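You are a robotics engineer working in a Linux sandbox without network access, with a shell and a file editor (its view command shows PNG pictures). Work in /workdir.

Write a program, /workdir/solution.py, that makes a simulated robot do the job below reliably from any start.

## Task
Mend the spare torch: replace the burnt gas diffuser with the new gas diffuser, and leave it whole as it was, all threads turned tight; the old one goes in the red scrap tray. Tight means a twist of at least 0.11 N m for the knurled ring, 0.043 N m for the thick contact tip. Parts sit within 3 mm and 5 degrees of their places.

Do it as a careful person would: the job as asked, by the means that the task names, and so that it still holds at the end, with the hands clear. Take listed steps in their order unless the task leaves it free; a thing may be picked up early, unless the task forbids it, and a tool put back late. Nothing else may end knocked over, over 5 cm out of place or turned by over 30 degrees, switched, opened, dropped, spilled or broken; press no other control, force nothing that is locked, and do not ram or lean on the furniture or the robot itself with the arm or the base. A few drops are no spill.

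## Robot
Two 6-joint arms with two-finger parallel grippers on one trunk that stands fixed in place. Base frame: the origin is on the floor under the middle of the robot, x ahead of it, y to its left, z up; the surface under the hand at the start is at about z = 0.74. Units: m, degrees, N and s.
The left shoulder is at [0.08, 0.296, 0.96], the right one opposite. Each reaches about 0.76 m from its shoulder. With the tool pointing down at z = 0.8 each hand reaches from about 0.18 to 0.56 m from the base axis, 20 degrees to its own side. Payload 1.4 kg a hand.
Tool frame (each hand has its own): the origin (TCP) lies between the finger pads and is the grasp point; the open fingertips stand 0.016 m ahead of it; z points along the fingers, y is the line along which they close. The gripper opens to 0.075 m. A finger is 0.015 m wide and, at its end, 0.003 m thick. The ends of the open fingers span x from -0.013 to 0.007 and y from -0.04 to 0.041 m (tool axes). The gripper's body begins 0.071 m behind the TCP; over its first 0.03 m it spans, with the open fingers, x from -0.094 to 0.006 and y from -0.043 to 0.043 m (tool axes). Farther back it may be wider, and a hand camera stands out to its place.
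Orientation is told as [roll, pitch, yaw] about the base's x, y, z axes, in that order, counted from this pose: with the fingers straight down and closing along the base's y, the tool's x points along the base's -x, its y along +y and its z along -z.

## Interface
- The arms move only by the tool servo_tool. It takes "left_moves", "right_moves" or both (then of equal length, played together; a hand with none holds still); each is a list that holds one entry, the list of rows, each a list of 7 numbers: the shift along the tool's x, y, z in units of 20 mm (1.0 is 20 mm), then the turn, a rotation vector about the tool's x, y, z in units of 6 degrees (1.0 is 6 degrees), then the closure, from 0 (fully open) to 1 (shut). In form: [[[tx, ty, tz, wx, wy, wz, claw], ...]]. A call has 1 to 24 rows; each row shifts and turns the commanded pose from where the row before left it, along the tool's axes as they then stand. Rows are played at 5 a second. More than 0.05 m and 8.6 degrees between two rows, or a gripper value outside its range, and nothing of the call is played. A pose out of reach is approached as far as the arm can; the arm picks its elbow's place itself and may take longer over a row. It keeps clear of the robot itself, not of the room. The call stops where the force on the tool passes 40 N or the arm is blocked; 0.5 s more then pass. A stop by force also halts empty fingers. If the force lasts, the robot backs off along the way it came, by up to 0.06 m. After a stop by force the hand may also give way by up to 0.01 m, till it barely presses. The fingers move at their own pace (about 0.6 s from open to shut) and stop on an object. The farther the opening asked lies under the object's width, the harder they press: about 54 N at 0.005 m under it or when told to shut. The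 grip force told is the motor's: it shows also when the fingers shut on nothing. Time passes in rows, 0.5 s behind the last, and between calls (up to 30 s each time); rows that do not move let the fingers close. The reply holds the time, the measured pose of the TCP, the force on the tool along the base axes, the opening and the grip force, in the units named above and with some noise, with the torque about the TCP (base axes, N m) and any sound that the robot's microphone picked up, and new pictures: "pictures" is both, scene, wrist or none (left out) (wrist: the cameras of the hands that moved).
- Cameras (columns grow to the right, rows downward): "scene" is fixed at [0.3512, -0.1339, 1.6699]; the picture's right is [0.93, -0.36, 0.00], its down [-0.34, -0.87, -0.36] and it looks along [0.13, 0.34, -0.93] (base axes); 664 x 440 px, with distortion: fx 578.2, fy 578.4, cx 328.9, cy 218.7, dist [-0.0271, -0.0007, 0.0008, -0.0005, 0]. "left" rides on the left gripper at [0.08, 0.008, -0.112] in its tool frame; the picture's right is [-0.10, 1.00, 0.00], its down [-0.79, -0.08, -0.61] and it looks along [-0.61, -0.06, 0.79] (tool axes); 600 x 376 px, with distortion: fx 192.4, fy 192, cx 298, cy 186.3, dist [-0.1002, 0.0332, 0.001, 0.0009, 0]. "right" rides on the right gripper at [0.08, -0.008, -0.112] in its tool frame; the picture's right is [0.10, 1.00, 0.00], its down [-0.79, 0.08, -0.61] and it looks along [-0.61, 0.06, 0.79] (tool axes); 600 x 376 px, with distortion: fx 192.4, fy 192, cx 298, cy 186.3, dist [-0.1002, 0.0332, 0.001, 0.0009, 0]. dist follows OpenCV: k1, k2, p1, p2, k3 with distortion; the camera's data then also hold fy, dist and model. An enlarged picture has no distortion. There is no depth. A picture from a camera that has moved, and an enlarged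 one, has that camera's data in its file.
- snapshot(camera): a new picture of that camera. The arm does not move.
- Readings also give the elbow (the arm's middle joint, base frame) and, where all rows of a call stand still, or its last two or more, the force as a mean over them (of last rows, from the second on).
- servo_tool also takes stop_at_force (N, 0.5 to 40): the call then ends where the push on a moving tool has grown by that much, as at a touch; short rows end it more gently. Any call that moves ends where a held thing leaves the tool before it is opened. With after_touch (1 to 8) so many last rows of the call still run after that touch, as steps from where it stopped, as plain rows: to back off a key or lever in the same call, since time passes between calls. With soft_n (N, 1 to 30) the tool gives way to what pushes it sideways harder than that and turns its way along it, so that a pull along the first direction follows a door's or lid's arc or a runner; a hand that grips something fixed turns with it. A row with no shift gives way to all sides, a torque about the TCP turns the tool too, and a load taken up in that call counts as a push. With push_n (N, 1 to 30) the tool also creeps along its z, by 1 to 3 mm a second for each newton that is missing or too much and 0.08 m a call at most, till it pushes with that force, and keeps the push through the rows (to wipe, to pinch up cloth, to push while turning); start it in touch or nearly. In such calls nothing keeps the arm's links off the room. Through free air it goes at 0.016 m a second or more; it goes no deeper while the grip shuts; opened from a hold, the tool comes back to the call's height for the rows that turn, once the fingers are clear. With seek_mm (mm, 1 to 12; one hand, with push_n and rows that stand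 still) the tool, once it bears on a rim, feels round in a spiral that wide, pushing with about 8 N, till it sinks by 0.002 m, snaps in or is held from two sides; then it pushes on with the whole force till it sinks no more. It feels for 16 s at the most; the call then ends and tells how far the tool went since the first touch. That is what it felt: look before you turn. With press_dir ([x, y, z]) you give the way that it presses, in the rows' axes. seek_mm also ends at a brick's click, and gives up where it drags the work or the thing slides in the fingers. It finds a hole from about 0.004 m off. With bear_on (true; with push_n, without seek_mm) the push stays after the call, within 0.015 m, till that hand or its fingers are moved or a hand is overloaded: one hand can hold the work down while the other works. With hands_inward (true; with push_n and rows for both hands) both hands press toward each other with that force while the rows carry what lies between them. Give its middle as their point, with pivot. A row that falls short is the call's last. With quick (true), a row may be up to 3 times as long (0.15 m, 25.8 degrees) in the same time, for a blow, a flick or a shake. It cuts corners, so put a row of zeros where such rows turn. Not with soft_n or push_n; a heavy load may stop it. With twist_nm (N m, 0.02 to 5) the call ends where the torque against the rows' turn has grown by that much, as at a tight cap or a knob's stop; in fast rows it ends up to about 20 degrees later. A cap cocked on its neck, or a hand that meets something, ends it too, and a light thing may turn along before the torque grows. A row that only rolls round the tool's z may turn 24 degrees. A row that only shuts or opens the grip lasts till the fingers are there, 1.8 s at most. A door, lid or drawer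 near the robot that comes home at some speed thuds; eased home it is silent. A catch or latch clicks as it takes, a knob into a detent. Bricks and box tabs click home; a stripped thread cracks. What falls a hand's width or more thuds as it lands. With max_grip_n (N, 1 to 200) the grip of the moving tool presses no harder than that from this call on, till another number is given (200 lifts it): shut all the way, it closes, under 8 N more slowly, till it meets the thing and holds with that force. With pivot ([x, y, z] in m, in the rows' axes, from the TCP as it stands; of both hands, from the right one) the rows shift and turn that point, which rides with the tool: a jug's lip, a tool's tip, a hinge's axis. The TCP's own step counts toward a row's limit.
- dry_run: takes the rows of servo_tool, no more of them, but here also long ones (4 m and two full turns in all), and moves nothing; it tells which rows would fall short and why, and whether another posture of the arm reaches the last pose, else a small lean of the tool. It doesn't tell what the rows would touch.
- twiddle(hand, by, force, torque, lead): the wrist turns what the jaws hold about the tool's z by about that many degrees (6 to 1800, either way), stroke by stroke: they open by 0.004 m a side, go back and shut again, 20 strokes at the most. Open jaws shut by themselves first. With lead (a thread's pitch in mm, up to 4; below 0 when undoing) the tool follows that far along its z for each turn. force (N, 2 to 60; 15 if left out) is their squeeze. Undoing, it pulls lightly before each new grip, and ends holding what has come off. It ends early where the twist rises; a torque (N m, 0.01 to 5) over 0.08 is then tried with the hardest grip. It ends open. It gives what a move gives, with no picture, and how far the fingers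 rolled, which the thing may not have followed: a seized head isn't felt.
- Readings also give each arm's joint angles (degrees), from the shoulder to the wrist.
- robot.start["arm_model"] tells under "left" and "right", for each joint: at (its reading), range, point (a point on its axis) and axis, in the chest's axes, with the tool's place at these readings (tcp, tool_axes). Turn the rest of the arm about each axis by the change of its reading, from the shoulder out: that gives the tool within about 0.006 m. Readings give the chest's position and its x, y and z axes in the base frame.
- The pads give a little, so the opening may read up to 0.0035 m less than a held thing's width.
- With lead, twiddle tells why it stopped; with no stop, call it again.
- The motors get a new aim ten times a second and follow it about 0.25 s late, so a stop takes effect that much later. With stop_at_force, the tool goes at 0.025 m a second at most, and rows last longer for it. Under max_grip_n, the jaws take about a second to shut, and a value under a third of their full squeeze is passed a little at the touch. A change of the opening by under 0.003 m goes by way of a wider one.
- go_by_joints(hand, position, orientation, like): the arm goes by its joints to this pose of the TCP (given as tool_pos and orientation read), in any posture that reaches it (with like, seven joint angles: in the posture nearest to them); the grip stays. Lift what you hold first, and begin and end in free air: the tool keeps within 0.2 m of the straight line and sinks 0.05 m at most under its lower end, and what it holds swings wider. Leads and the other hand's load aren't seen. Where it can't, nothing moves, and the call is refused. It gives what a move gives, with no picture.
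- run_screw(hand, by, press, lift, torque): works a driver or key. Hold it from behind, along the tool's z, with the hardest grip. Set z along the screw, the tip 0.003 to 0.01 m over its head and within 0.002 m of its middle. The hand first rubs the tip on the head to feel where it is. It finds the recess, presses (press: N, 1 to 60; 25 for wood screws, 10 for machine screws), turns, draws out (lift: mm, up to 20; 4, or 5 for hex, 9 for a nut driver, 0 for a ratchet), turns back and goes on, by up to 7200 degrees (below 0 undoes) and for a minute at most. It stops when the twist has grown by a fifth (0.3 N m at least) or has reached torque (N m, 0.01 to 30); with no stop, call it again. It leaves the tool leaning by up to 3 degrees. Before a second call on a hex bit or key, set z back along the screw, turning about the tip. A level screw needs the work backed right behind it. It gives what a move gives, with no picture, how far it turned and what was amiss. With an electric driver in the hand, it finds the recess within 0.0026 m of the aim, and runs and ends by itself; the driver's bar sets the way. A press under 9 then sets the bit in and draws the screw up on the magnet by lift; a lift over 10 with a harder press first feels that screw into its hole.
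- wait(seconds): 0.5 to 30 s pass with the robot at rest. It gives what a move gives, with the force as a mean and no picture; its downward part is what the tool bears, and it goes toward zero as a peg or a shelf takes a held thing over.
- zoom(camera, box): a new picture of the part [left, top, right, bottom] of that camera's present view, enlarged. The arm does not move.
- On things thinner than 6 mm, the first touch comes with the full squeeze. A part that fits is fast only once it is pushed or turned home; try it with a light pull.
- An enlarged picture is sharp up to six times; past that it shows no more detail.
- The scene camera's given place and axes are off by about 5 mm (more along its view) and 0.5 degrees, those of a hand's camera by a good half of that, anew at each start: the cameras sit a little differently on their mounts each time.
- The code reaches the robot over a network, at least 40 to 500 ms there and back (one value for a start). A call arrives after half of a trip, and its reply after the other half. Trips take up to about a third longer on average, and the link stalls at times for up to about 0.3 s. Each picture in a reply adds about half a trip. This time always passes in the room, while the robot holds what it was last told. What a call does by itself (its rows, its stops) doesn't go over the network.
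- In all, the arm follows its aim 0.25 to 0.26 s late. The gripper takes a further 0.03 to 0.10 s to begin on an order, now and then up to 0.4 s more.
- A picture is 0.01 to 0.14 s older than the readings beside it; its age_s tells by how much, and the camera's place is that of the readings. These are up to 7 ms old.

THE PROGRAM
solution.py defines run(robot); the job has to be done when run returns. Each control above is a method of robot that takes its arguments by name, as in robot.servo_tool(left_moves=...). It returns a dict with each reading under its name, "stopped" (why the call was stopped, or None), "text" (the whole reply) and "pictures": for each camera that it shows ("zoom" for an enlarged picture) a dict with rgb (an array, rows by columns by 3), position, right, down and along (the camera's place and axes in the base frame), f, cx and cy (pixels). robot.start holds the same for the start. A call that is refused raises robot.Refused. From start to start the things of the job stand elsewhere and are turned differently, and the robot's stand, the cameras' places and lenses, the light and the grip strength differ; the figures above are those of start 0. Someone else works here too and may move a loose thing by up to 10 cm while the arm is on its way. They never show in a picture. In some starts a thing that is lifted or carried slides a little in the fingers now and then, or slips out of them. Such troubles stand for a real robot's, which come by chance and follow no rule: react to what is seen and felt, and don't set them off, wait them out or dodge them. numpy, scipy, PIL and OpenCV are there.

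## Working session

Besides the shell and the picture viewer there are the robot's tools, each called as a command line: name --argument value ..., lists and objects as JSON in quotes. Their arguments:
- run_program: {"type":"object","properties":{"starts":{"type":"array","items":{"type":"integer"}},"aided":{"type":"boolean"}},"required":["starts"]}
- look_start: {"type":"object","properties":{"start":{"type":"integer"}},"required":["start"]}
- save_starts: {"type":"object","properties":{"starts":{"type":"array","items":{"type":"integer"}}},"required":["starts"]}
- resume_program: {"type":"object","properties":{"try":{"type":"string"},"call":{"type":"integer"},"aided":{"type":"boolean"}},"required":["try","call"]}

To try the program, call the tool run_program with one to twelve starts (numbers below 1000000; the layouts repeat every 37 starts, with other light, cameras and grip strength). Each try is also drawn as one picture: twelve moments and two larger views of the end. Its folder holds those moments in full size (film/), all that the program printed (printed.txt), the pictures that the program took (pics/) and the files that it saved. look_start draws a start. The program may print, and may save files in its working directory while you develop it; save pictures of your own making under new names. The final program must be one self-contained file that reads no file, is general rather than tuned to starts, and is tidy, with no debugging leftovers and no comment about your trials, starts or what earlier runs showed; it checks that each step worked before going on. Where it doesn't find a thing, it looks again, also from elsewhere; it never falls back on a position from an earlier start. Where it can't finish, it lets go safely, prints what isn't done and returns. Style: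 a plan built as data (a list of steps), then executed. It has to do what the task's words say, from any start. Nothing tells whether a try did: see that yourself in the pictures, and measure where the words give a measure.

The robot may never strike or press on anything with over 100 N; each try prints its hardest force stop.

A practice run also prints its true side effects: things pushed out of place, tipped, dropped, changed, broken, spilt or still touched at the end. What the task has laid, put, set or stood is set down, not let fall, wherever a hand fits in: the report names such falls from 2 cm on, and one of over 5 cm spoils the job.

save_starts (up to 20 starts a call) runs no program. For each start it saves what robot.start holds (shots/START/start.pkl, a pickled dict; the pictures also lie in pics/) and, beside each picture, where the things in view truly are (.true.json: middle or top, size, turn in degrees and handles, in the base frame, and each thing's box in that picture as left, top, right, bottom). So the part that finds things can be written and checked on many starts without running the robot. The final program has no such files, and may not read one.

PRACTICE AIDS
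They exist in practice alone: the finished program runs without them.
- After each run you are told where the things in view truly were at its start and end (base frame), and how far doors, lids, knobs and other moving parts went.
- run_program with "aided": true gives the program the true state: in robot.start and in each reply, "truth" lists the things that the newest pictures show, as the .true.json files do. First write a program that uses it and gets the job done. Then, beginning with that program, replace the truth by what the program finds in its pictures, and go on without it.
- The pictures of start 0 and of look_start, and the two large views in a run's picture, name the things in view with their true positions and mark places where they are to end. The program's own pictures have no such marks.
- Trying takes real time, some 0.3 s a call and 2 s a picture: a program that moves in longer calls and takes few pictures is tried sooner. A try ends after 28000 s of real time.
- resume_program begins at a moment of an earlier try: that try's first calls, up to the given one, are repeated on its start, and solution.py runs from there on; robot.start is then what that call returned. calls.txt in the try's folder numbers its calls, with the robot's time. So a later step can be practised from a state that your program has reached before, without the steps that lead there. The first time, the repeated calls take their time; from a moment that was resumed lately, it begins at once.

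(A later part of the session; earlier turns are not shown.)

```bash
cd /workdir && wc -l src/*.py && cat build.py && cat src/f_job.py
```

```text
   86 src/a_base.py
  208 src/b_view.py
  306 src/c_parts.py
  357 src/d_arm.py
   58 src/dev.py
  369 src/e_hand.py
  411 src/f_job.py
 1795 total
"""build.py final | dev [experiment.py] [checkpoint.pkl]"""
import sys,glob,re,base64,zlib
src=''.join(open(f).read() for f in sorted(glob.glob('src/[a-z]_*.py')))
if sys.argv[1]=='final':
    src=''.join(l for l in src.splitlines(True) if not l.rstrip().endswith('# dev')).rstrip()+'\n'
    open('solution.py','w').write(src)
else:
    open('lib.py','w').write(src+'\nnp.set_printoptions(precision=2,suppress=True,linewidth=220)\ndef note(*a): pass\nCamera.note=staticmethod(note)\n')
    if sys.argv[1]=='lib': sys.exit()
    src+=open('src/dev.py').read()
    if len(sys.argv)>3: src+='\nBLOB=%r\n'%base64.b64encode(zlib.compress(open(sys.argv[3],'rb').read())).decode()
    src+=open(sys.argv[2]).read() if len(sys.argv)>2 and sys.argv[2]!='-' else '\nmain=run\n'
    open('solution.py','w').write(src+'\nrun=harness(main)\n')


# ---------------------------------------------------------------- the job

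BOARD_BLOCKS = [Block(0.068, 0, 0.12, 0.31, 0), Block(0.01, 0, 0.055, 0.07, PLATE_TOP)]
NECK = Block(0.085, 0, 0.07, 0.03, 0.055)
HOLDER = Block(*HOLE[:2], 0.018, 0.018, HOLE[2])
PEGS = [Block(-0.015, 0.204, 0.005, 0.005, 0.02), Block(-0.016, -0.123, 0.005, 0.005, 0.02)]
POSTER = Block(0.37, 0, 0.1, 0.25, 0.3)
RESTS = {NOZZLE: (-0.11, 0.26), RING: (-0.10, 0.14)}
LOOKOUTS = np.array([(-0.02, 0.17, 0.17), (-0.2, 0.1, 0.17), (-0.2, 0.38, 0.17), (-0.02, -0.17, 0.17),
                     (-0.2, -0.2, 0.17)])
ATTEMPT_TURNS = (0, 0, 40, -40, 70, -70)


class Job:
    """The state of the work: each part is on the torch, loose on the bench or in a hand."""

    def __init__(self, robot):
        self.robot, self.mishaps = robot, (Trouble, robot.Refused, ValueError, cv2.error)
        self.hands = [Hand(robot, "left"), Hand(robot, "right")]
        self.overview = self.tray = self.fallen = None
        self.mounted, self.loose, self.scrapped = {NOZZLE, TIP, RING, BURNT}, {}, False

    @property
    def main(self):
        """The hand that works at the torch."""
        return self.hands[0]

    @property
    def stem(self):
        return Block(0, 0, 0.015, 0.015, max([STEM_TOP] + [part.seat + part.height for part in self.mounted]))

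    @property
    def things(self):
        """What stands on the board and the table, as blocks."""
        parts = [Block(x, y, part.radius, part.radius, z + part.height) for part, (x, y, z) in self.loose.items()]
        return [self.stem, NECK, HOLDER, *PEGS, POSTER, self.tray, *parts]

    @property
    def blocks(self):
        return BOARD_BLOCKS + self.things

    @property
    def cruise(self):
        """A height above everything on the bench."""
        return self.stem.top + 0.018

    def place_of(self, part):
        return self.main.on_torch(part) if part in self.mounted else self.loose[part]

    def free_place(self, near):
        """A place on the table with room around it."""
        grid = level_grid((-0.2, -0.09, -0.3, 0.3), TABLE, 0.01)
        grid = grid[distances(grid, self.things) > 0.06]
        return grid[np.linalg.norm(grid[:, :2] - near[:2], axis=1).argmin()]

    def before(self, hands):
        """A free place in easy reach of some hands."""
        return self.free_place(np.mean([hand.shoulder for hand in hands], 0) + [0.3, 0, 0])

    def rest_of(self, part):
        if part in RESTS:
            return self.free_place(np.multiply(RESTS[part], [1, np.sign(self.main.shoulder[1])]))
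        return HOLE if part is TIP else self.before(self.hands)

    # -- looking

    def views(self, near):
        """Pictures of the bench: by the fixed camera, then by the hands' cameras from ever farther places."""
        self.stand_clear()
        if self.overview is None:
            self.overview = Overview(self.robot)
            for hand in self.hands:
                hand.base = inverse(self.overview.bench)
            self.hands.sort(key=lambda hand: np.linalg.norm(hand.shoulder))
        view = self.overview.whole_view()
        plate = self.overview.find_plate(view)
        for hand in self.hands:
            hand.expect(plate)
        yield self.overview, view
        for place in sorted(LOOKOUTS, key=lambda place: np.linalg.norm(place - near)):
            hand = min(self.hands, key=lambda hand: np.linalg.norm(hand.shoulder - place))
            hand.grip, hand.turn = leaning(-25), 0.0
            yield hand, self.go(hand, hand.drawn_in(place, 0.36))

    def finds(self, part, camera, view):
        """Looks closely where a part was last and wherever a view suggests it, and notes its place."""
        last = [self.loose[part]] if part in self.loose else []
        seat = self.main.on_torch(part)
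        if last and np.hypot(*(last[0] - seat)[:2]) < 0.03 and camera.sees_on_stem(part, seat):
            del self.loose[part]
            self.mounted.add(part)
            return True
        earlier = self.overview.first_view if last and camera is self.overview else None
        standing, lying = (likely_places(view, part, TABLE_AREA if last else WORK_AREA, heights, earlier)
                           for heights in ((0.2 * part.height, 0.8 * part.height), (part.radius, part.radius)))
        for place in last + standing[:1] + lying[:3] + standing[1:]:
            middle = camera.make_out(part, place)
            if middle is not None and distances(middle[:3, 3], [self.stem, NECK]) > 0:
                self.loose[part], self.fallen = floor_under(middle[:3, 3]), middle if middle[2, 2] < 0.9 else None
                return True
        return False

    # -- taking and putting

    def go(self, hand, place):
        """Takes the foot of what a hand holds or aims at to a place, with the other hand out of the way."""
        for other in self.hands:
            if other is not hand:
                other.park()
        if not hand.calibrated:
            hand.calibrate()
        hand.travel(hand.holding(place), self.cruise)
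        return hand.locate()

    def take(self, hand, part, grip, turn):
        """Grips a part where it stands."""
        hand.grip, hand.turn = grip, turn
        place = self.place_of(part)
        clear = UP * (max(place[2] + part.height, STEM_TOP * (part in self.mounted)) + 0.012 - part.hold)
        self.go(hand, place * [1, 1, 0] + clear)
        hand.open(part.width + GAPE)
        place = self.place_of(part) if part in self.mounted else hand.spot(part, place, 0.008)
        if place is None or (part in self.mounted and not hand.sees_on_stem(part, place)):
            raise Trouble("the %s is not where it was" % part.name)
        hand.settle(hand.holding(place * [1, 1, 0] + clear), (2.5, 2.5, 4), 2)
        hand.move(hand.holding(place + 0.002 * UP), stride=0.008)
        hand.approach(place)
        hand.grasp(part, place)

    def lift(self, hand):
        """Draws what the hand grips straight up, until it is free."""
        part = hand.part
        self.mounted.discard(part)
        place = self.loose.pop(part, None)
        hand.slide(hand.on_stem(self.cruise) if place is None else place + 0.018 * UP)
        hand.locate()
        hand.inspect()

    def fetch(self, part, goal, hands):
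        """Has one of some hands hold a part free, with a grip that will serve at a goal."""
        for hand in hands:
            if hand.part is part:
                return hand
        for hand in [self.main] if part in self.mounted else hands:
            places = [self.place_of(part), goal] + [hand.on_stem(STEM_TOP)] * (part in self.mounted)
            merit, grip = hand.best_grip(part, places, self.blocks)
            hand.note("fetch", hand.name, part.name, merit, angles(grip))  # dev
            if merit > -2:
                self.take(hand, part, grip, hand.best_turn(part, grip, places[0], self.blocks)[1])
                self.lift(hand)
                return hand
        between = self.before(self.hands)
        if np.linalg.norm(goal - between) < 0.05 or np.linalg.norm(self.place_of(part) - between) < 0.05:
            raise Trouble("no hand can get at the %s" % part.name)
        self.put(part, between)
        return self.fetch(part, goal, hands)

    def carry(self, part, goal, hands):
        """Brings a part over a goal. Returns the hand, and what it sees from there."""
        hand = self.fetch(part, goal, hands)
        hand.turn = hand.best_turn(part, hand.grip, goal, self.blocks)[1]
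        view = self.go(hand, goal + 0.016 * UP)
        hand.inspect()
        return hand, view

    def leave(self, hand):
        """Lets the part go and lifts the hand off it."""
        hand.feel()
        part, place = hand.part, hand.foot
        hand.release()
        if part not in self.mounted:
            self.loose[part] = floor_under(place)
        hand.move(hand.holding(place + UP * (part.height - part.hold + 0.008)), stride=0.008)
        hand.locate()

    def put(self, part, place):
        hand, _ = self.carry(part, place, self.hands)
        if place is HOLE:
            hand.enter(HOLE, 0.001)
        hand.set_down(floor_under(place))
        self.leave(hand)
        seen = hand.spot(part, self.loose[part], 0.008)
        if seen is None:
            raise Trouble("the %s does not stand where it was put" % part.name)
        self.loose[part] = seen

    def put_in_tray(self, part):
        for _ in range(3):
            aimed = np.array([self.tray.x, self.tray.y, self.tray.top])
            hand, view = self.carry(part, aimed, self.hands)
            tray = find_tray(view)
            hand.note("tray", tray and np.array(tray) * [1e3, 1e3, 1e3, 1e3, 1e3, 1])  # dev
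            if tray is None:
                break
            self.tray = tray
            if np.hypot(*(aimed[:2] - tray[:2])) < 0.018:
                hand.set_down(floor_under(aimed) + 0.003 * UP)
                self.leave(hand)
                return
        raise Trouble("the tray is not where it was")

    # -- after trouble

    def let_go(self):
        """Empties the hands after some trouble: what they carry is set down."""
        for hand in self.hands:
            part = hand.part
            if part is None:
                continue
            hand.reset_aim()
            if hand.holds and part not in self.mounted:
                try:
                    self.set_aside(part)
                except Trouble:
                    if hand.holds:
                        hand.lay_down()
            if hand.part:
                if part not in self.mounted:
                    self.loose[part] = floor_under(hand.foot)
                hand.release()

    def pick_up(self, part):
        """Grips the fallen part across its middle. Returns the hand, and whether the top is on its camera's side."""
        middle = self.fallen
        hand = max(self.hands, key=lambda hand: hand.best_straddle(part, middle, self.blocks)[0] + 4 * hand.calibrated)
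        for sure in (False, True):
            merit, hand.grip, hand.turn, handy = hand.best_straddle(part, middle, self.blocks)
            hand.note("straddle", hand.name, merit, angles(hand.grip), hand.turn, handy)  # dev
            if merit < -15 or middle[2, 2] > 0.9:
                break
            above = middle[:3, 3] + UP * (part.radius + 0.02)
            self.go(hand, above)
            hand.open(part.width + GAPE)
            if sure:
                hand.settle(hand.holding(above), (2.5, 2.5, 4), 2)
                hand.set_down(floor_under(above) + 0.002 * UP)
                hand.pinch(part)
                del self.loose[part]
                return hand, handy
            middle = hand.make_out(part, floor_under(above))
            if middle is None:
                break
        raise Trouble("the fallen %s is not to be had" % part.name)

    def stand_up(self, part):
        """Lays the fallen part on a free place, grips it again with the hand leaning far toward its top,
        and tips it onto its foot. One that lies the wrong way round for this is only turned about."""
        hand, handy = self.pick_up(part)
        place = self.before([hand])
        hand.turn = hand.best_turn(part, leaning(30), place, self.blocks)[1] if handy else SWEEP - 5
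        self.go(hand, place + 0.016 * UP)
        hand.set_down(place + 0.002 * UP)
        if handy:
            place = floor_under(hand.foot)
            hand.release()
            self.loose[part], hand.grip = place, leaning(30)
            lying = pose(place, angles(hand.hand)[0]) @ pose([part.height / 2, 0, part.radius], 0, -90)
            beside = place + 0.007 * (part is TIP) * lying[:3, 2]
            hand.move(shifted(hand.hand, 0.007 * UP), hand.holding(beside + 0.008 * UP), swing=4)
            hand.set_down(beside + 0.003 * UP)
            hand.pinch(part)
            del self.loose[part]
            hand.grip = inverse(hand.hand) @ lying @ pose([0, 0, 0], 0, 18 * (part.height < 3 * part.radius))
            hand.tell("regripped", show(hand.grip))  # dev
            if part is TIP:
                return self.put(part, HOLE)
            hand.turn = hand.best_turn(part, hand.grip, place, self.blocks)[1]
            self.go(hand, place + 0.016 * UP)
            hand.set_down(place + 0.002 * UP)
        return self.leave(hand)

    def recover(self, part):
        """Looks around, and stands the part up again if it has fallen over."""
        for _ in range(4):
            self.survey(part)
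            if self.fallen is None:
                return
            self.stand_up(part)
        raise Trouble("the %s does not stand" % part.name)

    # -- the steps

    def survey(self, part):
        tray, found, self.scrapped, self.fallen = None, part in self.mounted, False, None
        for camera, view in self.views(self.loose.get(part, HOLE)):
            seen = find_tray(view)
            if seen and BURNT in self.loose and holds_scrap(view, seen):
                self.scrapped = True
            tray = tray or seen
            found = found or (part is BURNT and self.scrapped) or self.finds(part, camera, view)
            if tray and found:
                self.main.note("tray", np.array(tray) * [1e3, 1e3, 1e3, 1e3, 1e3, 1], self.scrapped)  # dev
                self.tray = tray
                return
        raise Trouble("the %s is nowhere to be seen" % ("red tray" if found else part.name))

    def set_aside(self, part):
        if part not in self.loose:
            self.put(part, self.rest_of(part))

    def unscrew(self, part):
        if part in self.mounted:
            if self.main.part is not part:
                self.take(self.main, part, pose(-part.hold * UP), -SWEEP)
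            self.main.unscrew()
            self.lift(self.main)

    def scrap(self, part):
        if not self.scrapped:
            self.put_in_tray(part)
        self.survey(part)
        if not self.scrapped:
            raise Trouble("the %s is not in the tray" % part.name)

    def fit(self, part):
        hand = self.fetch(part, self.main.on_stem(STEM_TOP), [self.main])
        hand.turn = 0
        self.go(hand, hand.on_stem(self.cruise))
        if not hand.sees_plate:
            raise Trouble("the torch is not where it was")
        hand.inspect()
        for height, play in part.ledges:
            hand.enter(hand.on_stem(height), play)
        snapped = part is NOZZLE and hand.press_home()
        if part is not NOZZLE:
            hand.set_down(hand.on_stem(part.seat + PITCH * part.turns))
        if part.turns:
            hand.start_thread()
        hand.feel()
        self.mounted.add(part)
        if not part.turns:
            self.leave(hand)
            seen = hand.spot(part, self.place_of(part), 0.0008, 0.004)
            if seen is None or not (snapped or abs(seen[2] - part.seat) < 0.0028):
                raise Trouble("the %s does not sit on its seat" % part.name)

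    def tighten(self, part):
        if part not in self.mounted:
            self.fit(part)
        if self.main.part is not part:
            self.take(self.main, part, pose(-part.hold * UP), SWEEP)
        if not self.main.tighten():
            self.unscrew(part)
            raise Trouble("the %s does not run true on its thread" % part.name)
        self.leave(self.main)

    def stand_clear(self, _=None):
        for hand in self.hands:
            hand.park()

    def calm_down(self):
        """Empties the hands and takes them away, as far as that can be done."""
        for action in (self.let_go, self.let_go, self.stand_clear, self.stand_clear):
            try:
                action()
            except self.mishaps as trouble:
                note("TROUBLE", traceback.format_exc()[-400:])  # dev
                print("Could not take the hands clear yet: %s." % trouble)

    def does(self, step):
        """Does a step; after any trouble it empties the hands, looks around and begins anew from another side."""
        for attempt, turn in enumerate(ATTEMPT_TURNS):
            for hand in self.hands:
                hand.favoured = turn
            try:
                if attempt:
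                    self.recover(step.part)
                step.action(self, step.part)
                return True
            except self.mishaps as trouble:
                note("TROUBLE", traceback.format_exc()[-400:])  # dev
                print("Could not %s yet: %s." % (step.words, trouble))
                self.calm_down()
        return False


Step = namedtuple("Step", "words action part")

PLAN = [
    Step("find the torch, the tray and the new diffuser", Job.survey, NEW),
    Step("pull the nozzle off", Job.set_aside, NOZZLE),
    Step("unscrew the contact tip", Job.unscrew, TIP),
    Step("stand the contact tip in its holder", Job.set_aside, TIP),
    Step("unscrew the knurled ring", Job.unscrew, RING),
    Step("set the knurled ring aside", Job.set_aside, RING),
    Step("put the burnt diffuser in the scrap tray", Job.scrap, BURNT),
    Step("slide the new diffuser on", Job.fit, NEW),
    Step("start the knurled ring on its thread", Job.fit, RING),
    Step("tighten the knurled ring", Job.tighten, RING),
    Step("start the contact tip in its thread", Job.fit, TIP),
    Step("tighten the contact tip", Job.tighten, TIP),
    Step("press the nozzle on", Job.fit, NOZZLE),
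    Step("see that the burnt diffuser is still in the tray", Job.scrap, BURNT),
    Step("take the hands clear", Job.stand_clear, NOZZLE),
]


def run(robot):
    job = Job(robot)
    job, first = restore(BLOB) if "BLOB" in globals() else (job, 0)  # dev
    for number, step in enumerate(PLAN):
        if number < first: continue  # dev
        checkpoint("s%d" % number, (job, number))  # dev
        note("STEP", number, step.words)  # dev
        if "HOOK" in globals(): HOOK(job, number)  # dev
        if not job.does(step):
            print("Not done: %s." % "; ".join(step.words for step in PLAN[number:]))
            return
    print("The torch is mended.")
```

```bash
cd /workdir && cat src/a_base.py src/e_hand.py
```

```text
"""Mends the spare MIG torch: takes its front end apart, swaps the gas diffuser and rebuilds it.

Places are told in the bench frame: its origin lies on the board's top face under the torch's
stem, x points away from the robot and z up. Units are metres, degrees and newtons.
"""
import itertools
from collections import namedtuple

import cv2
import numpy as np
from scipy import ndimage
from scipy.spatial.transform import Rotation

UP = np.array([0.0, 0.0, 1.0])
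MM = 1e-3


class Trouble(Exception):
    """A step did not work."""


# ---------------------------------------------------------------- geometry

def frame(axes=np.eye(3), origin=(0, 0, 0)):
    out = np.eye(4)
    out[:3, :3], out[:3, 3] = axes, origin
    return out


def rotation(vector):
    """Matrix of a rotation vector given in degrees."""
    return cv2.Rodrigues(np.radians(np.asarray(vector, float)))[0]


def rotation_vector(matrix):
    skew = (matrix - matrix.T)[[2, 0, 1], [1, 2, 0]] / 2
    sine = np.linalg.norm(skew)
    return skew / max(sine, 1e-15) * np.degrees(np.arctan2(sine, (np.trace(matrix) - 1) / 2))


def pose(origin, yaw=0.0, pitch=0.0, roll=0.0):
    return frame(rotation([0, 0, yaw]) @ rotation([0, pitch, 0]) @ rotation([roll, 0, 0]), origin)


def angles(at):
    """Yaw, pitch and roll of a pose."""
    return np.degrees([np.arctan2(at[1, 0], at[0, 0]), -np.arcsin(np.clip(at[2, 0], -1, 1)),
                       np.arctan2(at[2, 1], at[2, 2])])


def inverse(at):
    return frame(at[:3, :3].T, -at[:3, :3].T @ at[:3, 3])


def carry(at, points):
    return np.asarray(points, float) @ at[:3, :3].T + at[:3, 3]


def shifted(at, by):
    return frame(at[:3, :3], at[:3, 3] + by)


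def nudged(at, twist):
    """A pose shifted by twist[:3] and turned about its own origin by twist[3:6]."""
    return frame(rotation(twist[3:6]) @ at[:3, :3], at[:3, 3] + twist[:3])


def gap(start, goal):
    """The twist that nudges start onto goal."""
    return np.r_[goal[:3, 3] - start[:3, 3], rotation_vector(goal[:3, :3] @ start[:3, :3].T)]


def best(choices):
    """The choice whose first entry, its merit, is highest."""
    return max(choices, key=lambda choice: choice[0])


def unit(vectors):
    return vectors / (np.linalg.norm(vectors, axis=-1, keepdims=True) + 1e-12)


def slopes(function, at, step=1e-5):
    """Jacobian of a function, by differences."""
    here = function(at)
    return np.stack([(function(at + step * e) - here) / step for e in np.eye(len(at))], -1)



# ---------------------------------------------------------------- handling parts

SPINNERS = (0, 3, 4, 5)
SWEEP = 100
GAPE = 0.018

# Points of the hand in the tool frame; on a finger, y counts from its pad.
FINGER_HULL = MM * np.array([(5, 3, 16), (-5, 3, 16), (6, 6, 0), (-19, 4, 0), (6, 12, -24), (-45, 8, -24),
                             (6, 20, -50), (-70, 14, -50)])
BODY_HULL = MM * np.array([*itertools.product((-94, -60, -27, 6), (-43, -15, 15, 43), [-71]),
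                           *itertools.product((55, 80, 105), (-30, 0, 30), [-88]),
                           *itertools.product((-94, 6), (-43, 0, 43), (-120, -170, -220))])


def distances(points, blocks):
    """How far the nearest of some blocks is from each point."""
    away = [np.full(points.shape[:-1], 1.0)]
    for block in blocks:
        x, y, z = np.moveaxis(carry(inverse(pose([block.x, block.y, block.top], block.yaw)), points), -1, 0)
        away.append(np.max([abs(x) - block.half_x, abs(y) - block.half_y, z], axis=0))
    return np.min(away, axis=0)


def leaning(lean, hold=0.0):
    """The grip of a hand that leans toward its camera's side, with the fingertips so high above a part's foot."""
    return inverse(pose(hold * UP, 0, -lean))


class Hand(Arm):
    """An arm that handles round parts.

    `grip` is the pose in the hand of the part held or aimed at, `turn` the hand's yaw from its heading,
    `favoured` the turn that it tries first, `turns_out` how far it has turned the threaded parts from their seats."""

    def __init__(self, robot, side):
        super().__init__(robot, side)
        self.part, self.grip, self.turn, self.favoured = None, np.eye(4), 0.0, 0.0
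        self.turns_out = {RING: 0.0, TIP: 0.0}
        self.parked = False

    # -- choosing poses

    @property
    def foot(self):
        return (self.hand @ self.grip)[:3, 3]

    def on_stem(self, height):
        return np.r_[self.plate[:2], height]

    def on_torch(self, part):
        return self.on_stem(part.seat + PITCH * np.clip(self.turns_out.get(part, 0), 0, part.turns))

    def drawn_in(self, place, reach):
        """A place, drawn toward the shoulder until it is within some reach."""
        outward = (place - self.shoulder) * [1, 1, 0]
        return place - unit(outward) * max(np.linalg.norm(outward) - reach, 0)

    def reaches(self, goal):
        joints, miss = self.solve(goal, self.chain.home)
        return 35 < joints[ELBOW] < 150 and joints[WRIST] < 80 and miss < 4

    def eased(self, goal, grip=np.eye(4)):
        """The hand's pose that has what it grips at a goal, leaning outward as far as the arm needs."""
        axis = pose([0, 0, 0], self.heading(goal[:3, 3]))[:3, 1]
        for lean in range(0, 46):
            at = nudged(goal, np.r_[0, 0, 0, -lean * axis]) @ inverse(grip)
            if self.reaches(at):
                return at
        raise Trouble("a place is out of the %s arm's reach" % self.name)

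    def holding(self, place):
        """The hand's pose that has the part upright with its foot at a place."""
        return self.eased(pose(place, self.heading(place) + self.turn), self.grip)

    def best_turn(self, part, grip, place, blocks, turns=range(-90, 91, 10)):
        """The turn that leaves the hand most room at a place, after how good it is."""
        hull = np.vstack([BODY_HULL, *((FINGER_HULL + [0, (part.width + GAPE) / 2, 0]) * [1, s, 1] for s in (-1, 1))])
        blocks = [b for b in blocks if b.top > place[2] + 0.003 and distances(place * [1, 1, 0], [b]) > 0]
        choices = []
        for turn in turns:
            goal = pose(place, self.heading(place) + turn) @ inverse(grip)
            room = distances(carry(goal @ inverse(HAND), hull), blocks).min()
            choices.append((min(room / MM, 12) - abs(turn - self.favoured) / 20, turn, goal))
        for merit, turn, goal in sorted(choices, key=lambda choice: -choice[0]):
            if all(self.reaches(shifted(goal, by * UP)) for by in (0.01, -0.01)):
                return merit, turn
        return -np.inf, 0

    def best_grip(self, part, places, blocks):
        """The grip that has reach and room at all places with the least lean, after how good it is."""
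        choices = []
        for lean in (0, 2, 4, 6, 8, 11, 14, 18, 22)[4 * (part is NOZZLE):]:
            grip = leaning(lean, part.hold)
            choices.append((min(self.best_turn(part, grip, place, blocks)[0] for place in places) - lean / 6, grip))
        return best(choices)

    def best_straddle(self, part, middle, blocks):
        """How best to grip across a lying part: merit, grip, turn and whether its top is on the camera's side."""
        place, choices = floor_under(middle[:3, 3]), []
        for lean, way in itertools.product((0, 12, 24, -15, -30, -45), (1, -1)):
            x, y = -way * middle[:2, 2]
            turn = (np.degrees(np.arctan2(y, x)) - self.heading(place) + 180) % 360 - 180
            merit = self.best_turn(part, leaning(lean), place, blocks, [turn] * int(abs(turn) < SWEEP))[0]
            choices.append((merit - abs(lean) / 10 + 3 * way, leaning(lean), turn, way > 0))
        return best(choices)

    # -- going about

    def fold(self, heading):
        shoulder = carry(self.chain.chest, self.chain.points[0])
        self.jump(pose([*shoulder[:2], 1.0], heading) @ pose([0.18, 0, 0]) @ np.diag([-1.0, 1, -1, 1]))

    def raised(self, at, height):
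        """A pose of the hand, lifted until the fingertips or what they hold are above a height."""
        lowest = self.grip if self.part else np.eye(4)
        return self.eased(shifted(at @ lowest, UP * max(height - (at @ lowest)[2, 3], 0)), lowest)

    def rise(self, height):
        goal = self.raised(self.hand, height)
        if goal[2, 3] > self.hand[2, 3] + 0.003:
            self.move(goal, stride=0.012)

    def park(self):
        """Draws the arm in, and only then swings it to its side, out of the fixed camera's way."""
        if not self.parked:
            if self.hand[2, 3] < 0.17:
                self.rise(0.17)
            self.fold(0)
            self.fold({"left": 60, "right": -80}[self.name])
            self.parked = True

    def travel(self, goal, height):
        """Goes up, across and down to a pose, with fingers and part above a height on the way."""
        if self.parked:
            self.fold(0)
            self.parked = False
        self.rise(height)
        self.reset_aim()
        self.move(self.raised(goal, height), self.eased(goal))

    def calibrate(self):
        """Learns from pictures where the camera sits on the hand and how the arm's readings err."""
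        side = np.sign(self.shoulder[1])
        for x, y in ((-0.06, 0.17 * side), (-0.01, 0.24 * side), (-0.01, 0.13 * side), (-0.06, -0.13 * side)):
            try:
                self.travel(pose([x, y, 0.14], 0, 5), 0.17)
                self.find_mount()
                break
            except Trouble as trouble:
                print("Looking again, since %s." % trouble)
        else:
            raise Trouble("the %s camera's place on the hand is not known" % self.name)
        self.note("mount", gap(self.told_mount, self.mount) * [1e3, 1e3, 1e3, 1, 1, 1])  # dev
        view = self.locate()
        self.balance(view, wood_hue(view))
        place = self.drawn_in(np.array([-0.04, 0.04 * side, 0.16]), 0.45)
        for turn in (50, -50):
            self.travel(pose(place, self.heading(place) + turn, -8), 0.16)
            self.locate()
        self.note("errors", self.errors)  # dev
        self.calibrated = True

    def approach(self, place, within=(1.3, 1.3, 1.5), slant=(0, 0)):
        """Brings the part's foot to a place, within about so many mm, as confirmed by the camera."""
        for leeway in (1.0, 1.15, 1.4, 1.7, 2.0, 2.5):
            self.locate()
            if self.settle(self.holding(place), np.multiply(within, leeway), 1.5 * leeway, self.grip[:3, 3], slant, 0):
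                self.tell("approached", leeway, place * 1e3)  # dev
                return
            self.settle(self.holding(place), np.multiply(within, 0.85 * leeway), 1.2 * leeway, self.grip[:3, 3], slant)
        raise Trouble("the %s hand does not come to rest in its place" % self.name)

    def slide(self, place, stride=0.004):
        """Moves the part's foot to a place, in touch with whatever guides or stops it."""
        self.move(self.holding(place), stride=stride, free=False)
        self.tell("slid", place * 1e3)  # dev

    def heave(self, by):
        """Lifts or lowers the hand by the shoulder alone, along a known arc; returns how far it went."""
        before = self.hand[2, 3]
        end = self.joints + np.eye(6)[SHOULDER] * by / self.levers(self.joints)[2, SHOULDER]
        self.follow(np.linspace(self.joints, end, 7)[1:], free=False, hold=3)
        self.tell("heaved", by * 1e3, (self.hand[2, 3] - before) * 1e3)  # dev
        return self.hand[2, 3] - before

    # -- gripping

    def pinch(self, part):
        self.rest()
        self.shut(part.force)
        self.part = part
        self.feel()

    def grasp(self, part, place):
        """Shuts the fingers on a part that stands at a place."""
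        self.pinch(part)
        self.locate()
        self.grip = inverse(self.hand) @ pose(place, angles(self.hand)[0])
        self.tell("grasped")  # dev

    @property
    def holds(self):
        return self.part is not None and self.claw == 1 and -3.5 * MM < self.opening - self.part.width < 1.5 * MM

    def feel(self):
        if not self.holds:
            raise Trouble("the %s is not in the fingers" % self.part.name)

    def inspect(self):
        """Looks how the part sits in the fingers: as it did, unless a slide fits the picture much better."""
        self.feel()
        part, before = self.part, self.grip
        travel = max(before[2, 3] + part.height, 0)
        view = self.closeup(carry(self.hand @ before, UP * (part.height - travel) / 2), (part.height + travel) / 2 + 0.008)
        view.pose = inverse(HAND) @ self.mount
        guess = pose(before[:3, 3] * [1, 0, 1], 0, angles(before)[1])
        aside, tilts = span(0.0051, 0.0005), span(9, 3)
        firm_share, firm = fit_solid(view, part.profile, guess, [0.003, 0.0005, 0.0001, 1, 4, 0.01],
                                     twists(aside, pitch=tilts))
        slides = twists(aside, z=np.arange(0.003, -travel, -0.001), pitch=tilts)
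        slides[:, :3] = slides[:, :3] @ guess[:3, :3].T
        slid_share, slid = fit_solid(view, part.profile, guess, [0.01, 0.0005, 0.02, 1, 4, 0.01], slides)
        self.note("inspect", part.name, show(self.grip), show(firm), firm_share, show(slid), slid_share)  # dev
        self.grip = slid if slid_share > firm_share + 0.06 else firm
        if before[2, 3] - self.grip[2, 3] > max(0.004, part.height / 8):
            raise Trouble("the %s has slid in the fingers" % part.name)

    def release(self):
        self.rest()
        self.open(self.part.width + GAPE)
        self.part = None

    # -- fitting

    def wiggle(self):
        """Rocks the soft wrist, so that a part that bears on a chamfer slides off it."""
        turns = np.radians(np.arange(0, 900, 45))
        sway = np.outer(3.0 * np.sin(turns), np.eye(6)[3]) + np.outer(2.0 * np.cos(turns), np.eye(6)[4])
        self.play([*(self.aim + sway), *[self.aim] * 2])
        self.tell("wiggled")  # dev

    def enter(self, mouth, play):
        """Leads the part's foot down past a mouth that leaves it some play."""
        lever = self.levers(self.solve(self.holding(mouth))[0])[:3, SHOULDER]
        way = lever / lever[2]
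        if self.foot[2] > mouth[2] + 0.01:
            self.slide(mouth + 0.006 * UP, stride=0.006)
        for _ in range(6):
            self.approach(mouth + 0.004 * way, (play / MM, play / MM, 2.0), way[:2])
            self.heave(mouth[2] - 0.007 - self.foot[2])
            if self.foot[2] > mouth[2] - 0.0025:
                self.wiggle()
            self.locate()
            if self.foot[2] < mouth[2] - 0.0025:
                return
            self.slide(mouth + 0.006 * UP)
            self.inspect()
        raise Trouble("the %s does not go into its place" % self.part.name)

    def set_down(self, place):
        """Lowers the part toward a place and on, until something bears it and it stays behind its aim.

        Above the place, only more than a sticking shoulder's lag counts."""
        if self.foot[2] > place[2] + 0.005:
            self.slide(place + 0.002 * UP)
        degree = abs(self.levers(self.joints)[2, SHOULDER])
        for depth in self.foot[2] - 0.75 * degree * np.arange(1, 14):
            before = self.foot[2]
            self.slide(np.r_[place[:2], depth])
            lag = 0.5 if self.foot[2] < place[2] + 0.0025 else 2.0
            if self.foot[2] > max(depth + lag * degree, before - 0.002):
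                return
        raise Trouble("the hand meets nothing on its way down")

    def lay_down(self):
        """Lowers the part right where it is, without turning the hand."""
        foot, yaw = self.foot, angles(self.hand)[0]
        self.grip, self.turn = inverse(self.hand) @ pose(foot, yaw), yaw - self.heading(foot)
        self.set_down(floor_under(foot) + 0.03 * UP)

    # -- threads

    def spin(self, turn, swing=16.0, hold=2, extra=0.0):
        """Spins the hand about the stem to a turn, while shoulder and elbow stand still."""
        path = [self.joints]
        middle = self.on_stem(self.hand[2, 3])
        offset = frame(origin=self.grip[:3, 3] * [1, 1, 0])
        for between in np.linspace(self.turn, turn, int(abs(turn - self.turn) / swing) + 2)[1:]:
            path.append(self.solve(pose(middle, self.heading(middle) + between) @ inverse(offset), path[-1], SPINNERS)[0])
        self.follow(path[1:], free=self.part is None, hold=hold, extra=extra)
        self.turn = turn
        self.tell("spun", turn, self.aim[ROLL] - self.joints[ROLL])  # dev

    def screw(self, turn, swing, hold=2, extra=0.0):
        """Spins a threaded part with the hand, and counts its turns."""
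        self.turns_out[self.part] += (turn - self.turn) / 360
        self.spin(turn, swing, hold, extra)

    def regrip(self, turn):
        """Lets a threaded part go, spins back to a turn and grips the part again."""
        part = self.part
        self.release()
        self.grip = pose(-part.hold * UP)
        self.spin(turn)
        self.approach(self.on_torch(part), (2.0, 2.0, 1.5))
        self.shut(part.force)
        self.part = part
        self.feel()

    def comes_off(self):
        """Pulls lightly at the part, and tells whether it came up."""
        risen = 0.0
        for pull in (0.008, 0.011, 0.014):
            risen += self.heave(pull)
            if risen > 0.003 or np.linalg.norm(self.reply[self.name + "_contact_force"]) > 4:
                break
        self.feel()
        return risen > 0.003

    def unscrew(self):
        part = self.part
        for _ in range(14):
            self.screw(SWEEP, swing=16)
            if self.turns_out[part] > part.turns - 0.5 and self.comes_off():
                return
            self.regrip(-SWEEP)
        raise Trouble("the %s does not come off its thread" % part.name)

    def start_thread(self):
        """Turns the part into its thread under a light push from the shoulder."""
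        part = self.part
        for _ in range(3):
            self.turns_out[part] = part.turns
            self.screw(-SWEEP, swing=10, extra=np.eye(6)[SHOULDER] * (DRAG[SHOULDER] + 0.6))
            if not self.comes_off():
                return
            self.spin(SWEEP)
            self.enter(self.on_stem(STEM_TOP), part.ledges[-1, 1])
            self.set_down(self.on_stem(part.seat + PITCH * part.turns))
        raise Trouble("the %s does not take its thread" % part.name)

    def tighten(self):
        """Screws the part in, in short steps, until the wrist feels its twist on top of the running torque.

        Returns whether that came at the thread's end, as it should."""
        part, torques = self.part, [0.055] * 12
        while self.turns_out[part] > -2:
            if self.turn <= -SWEEP:
                self.regrip(SWEEP)
            early = self.turns_out[part] > 0.5
            rising = np.mean(torques[-2:]) - np.median(torques) > 0.03 or max(torques[-8:]) - np.median(torques) > 0.09
            self.screw(max(self.turn - (4 if rising else 25 if early else 10), -SWEEP - 4), swing=9, hold=0)
            torques.append(self.reply[self.name + "_ft_torque"][2])
            if np.mean(torques[-2:]) - np.median(torques) >= max(part.twist, 0.16 * early):
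                self.note("tight", self.turns_out[part], np.median(torques), torques[-8:])  # dev
                return self.turns_out[part] < 0.8
        return False

    def press_home(self):
        """Presses the part down, harder each time. Returns whether it was heard to snap in."""
        for depth in np.arange(0.004, 0.06, 0.007):
            self.slide(self.on_stem(self.part.seat - depth), stride=0.006)
            if "snap" in self.reply["text"]:
                return True
        if self.comes_off():
            raise Trouble("the %s does not snap in" % self.part.name)
        return False
```

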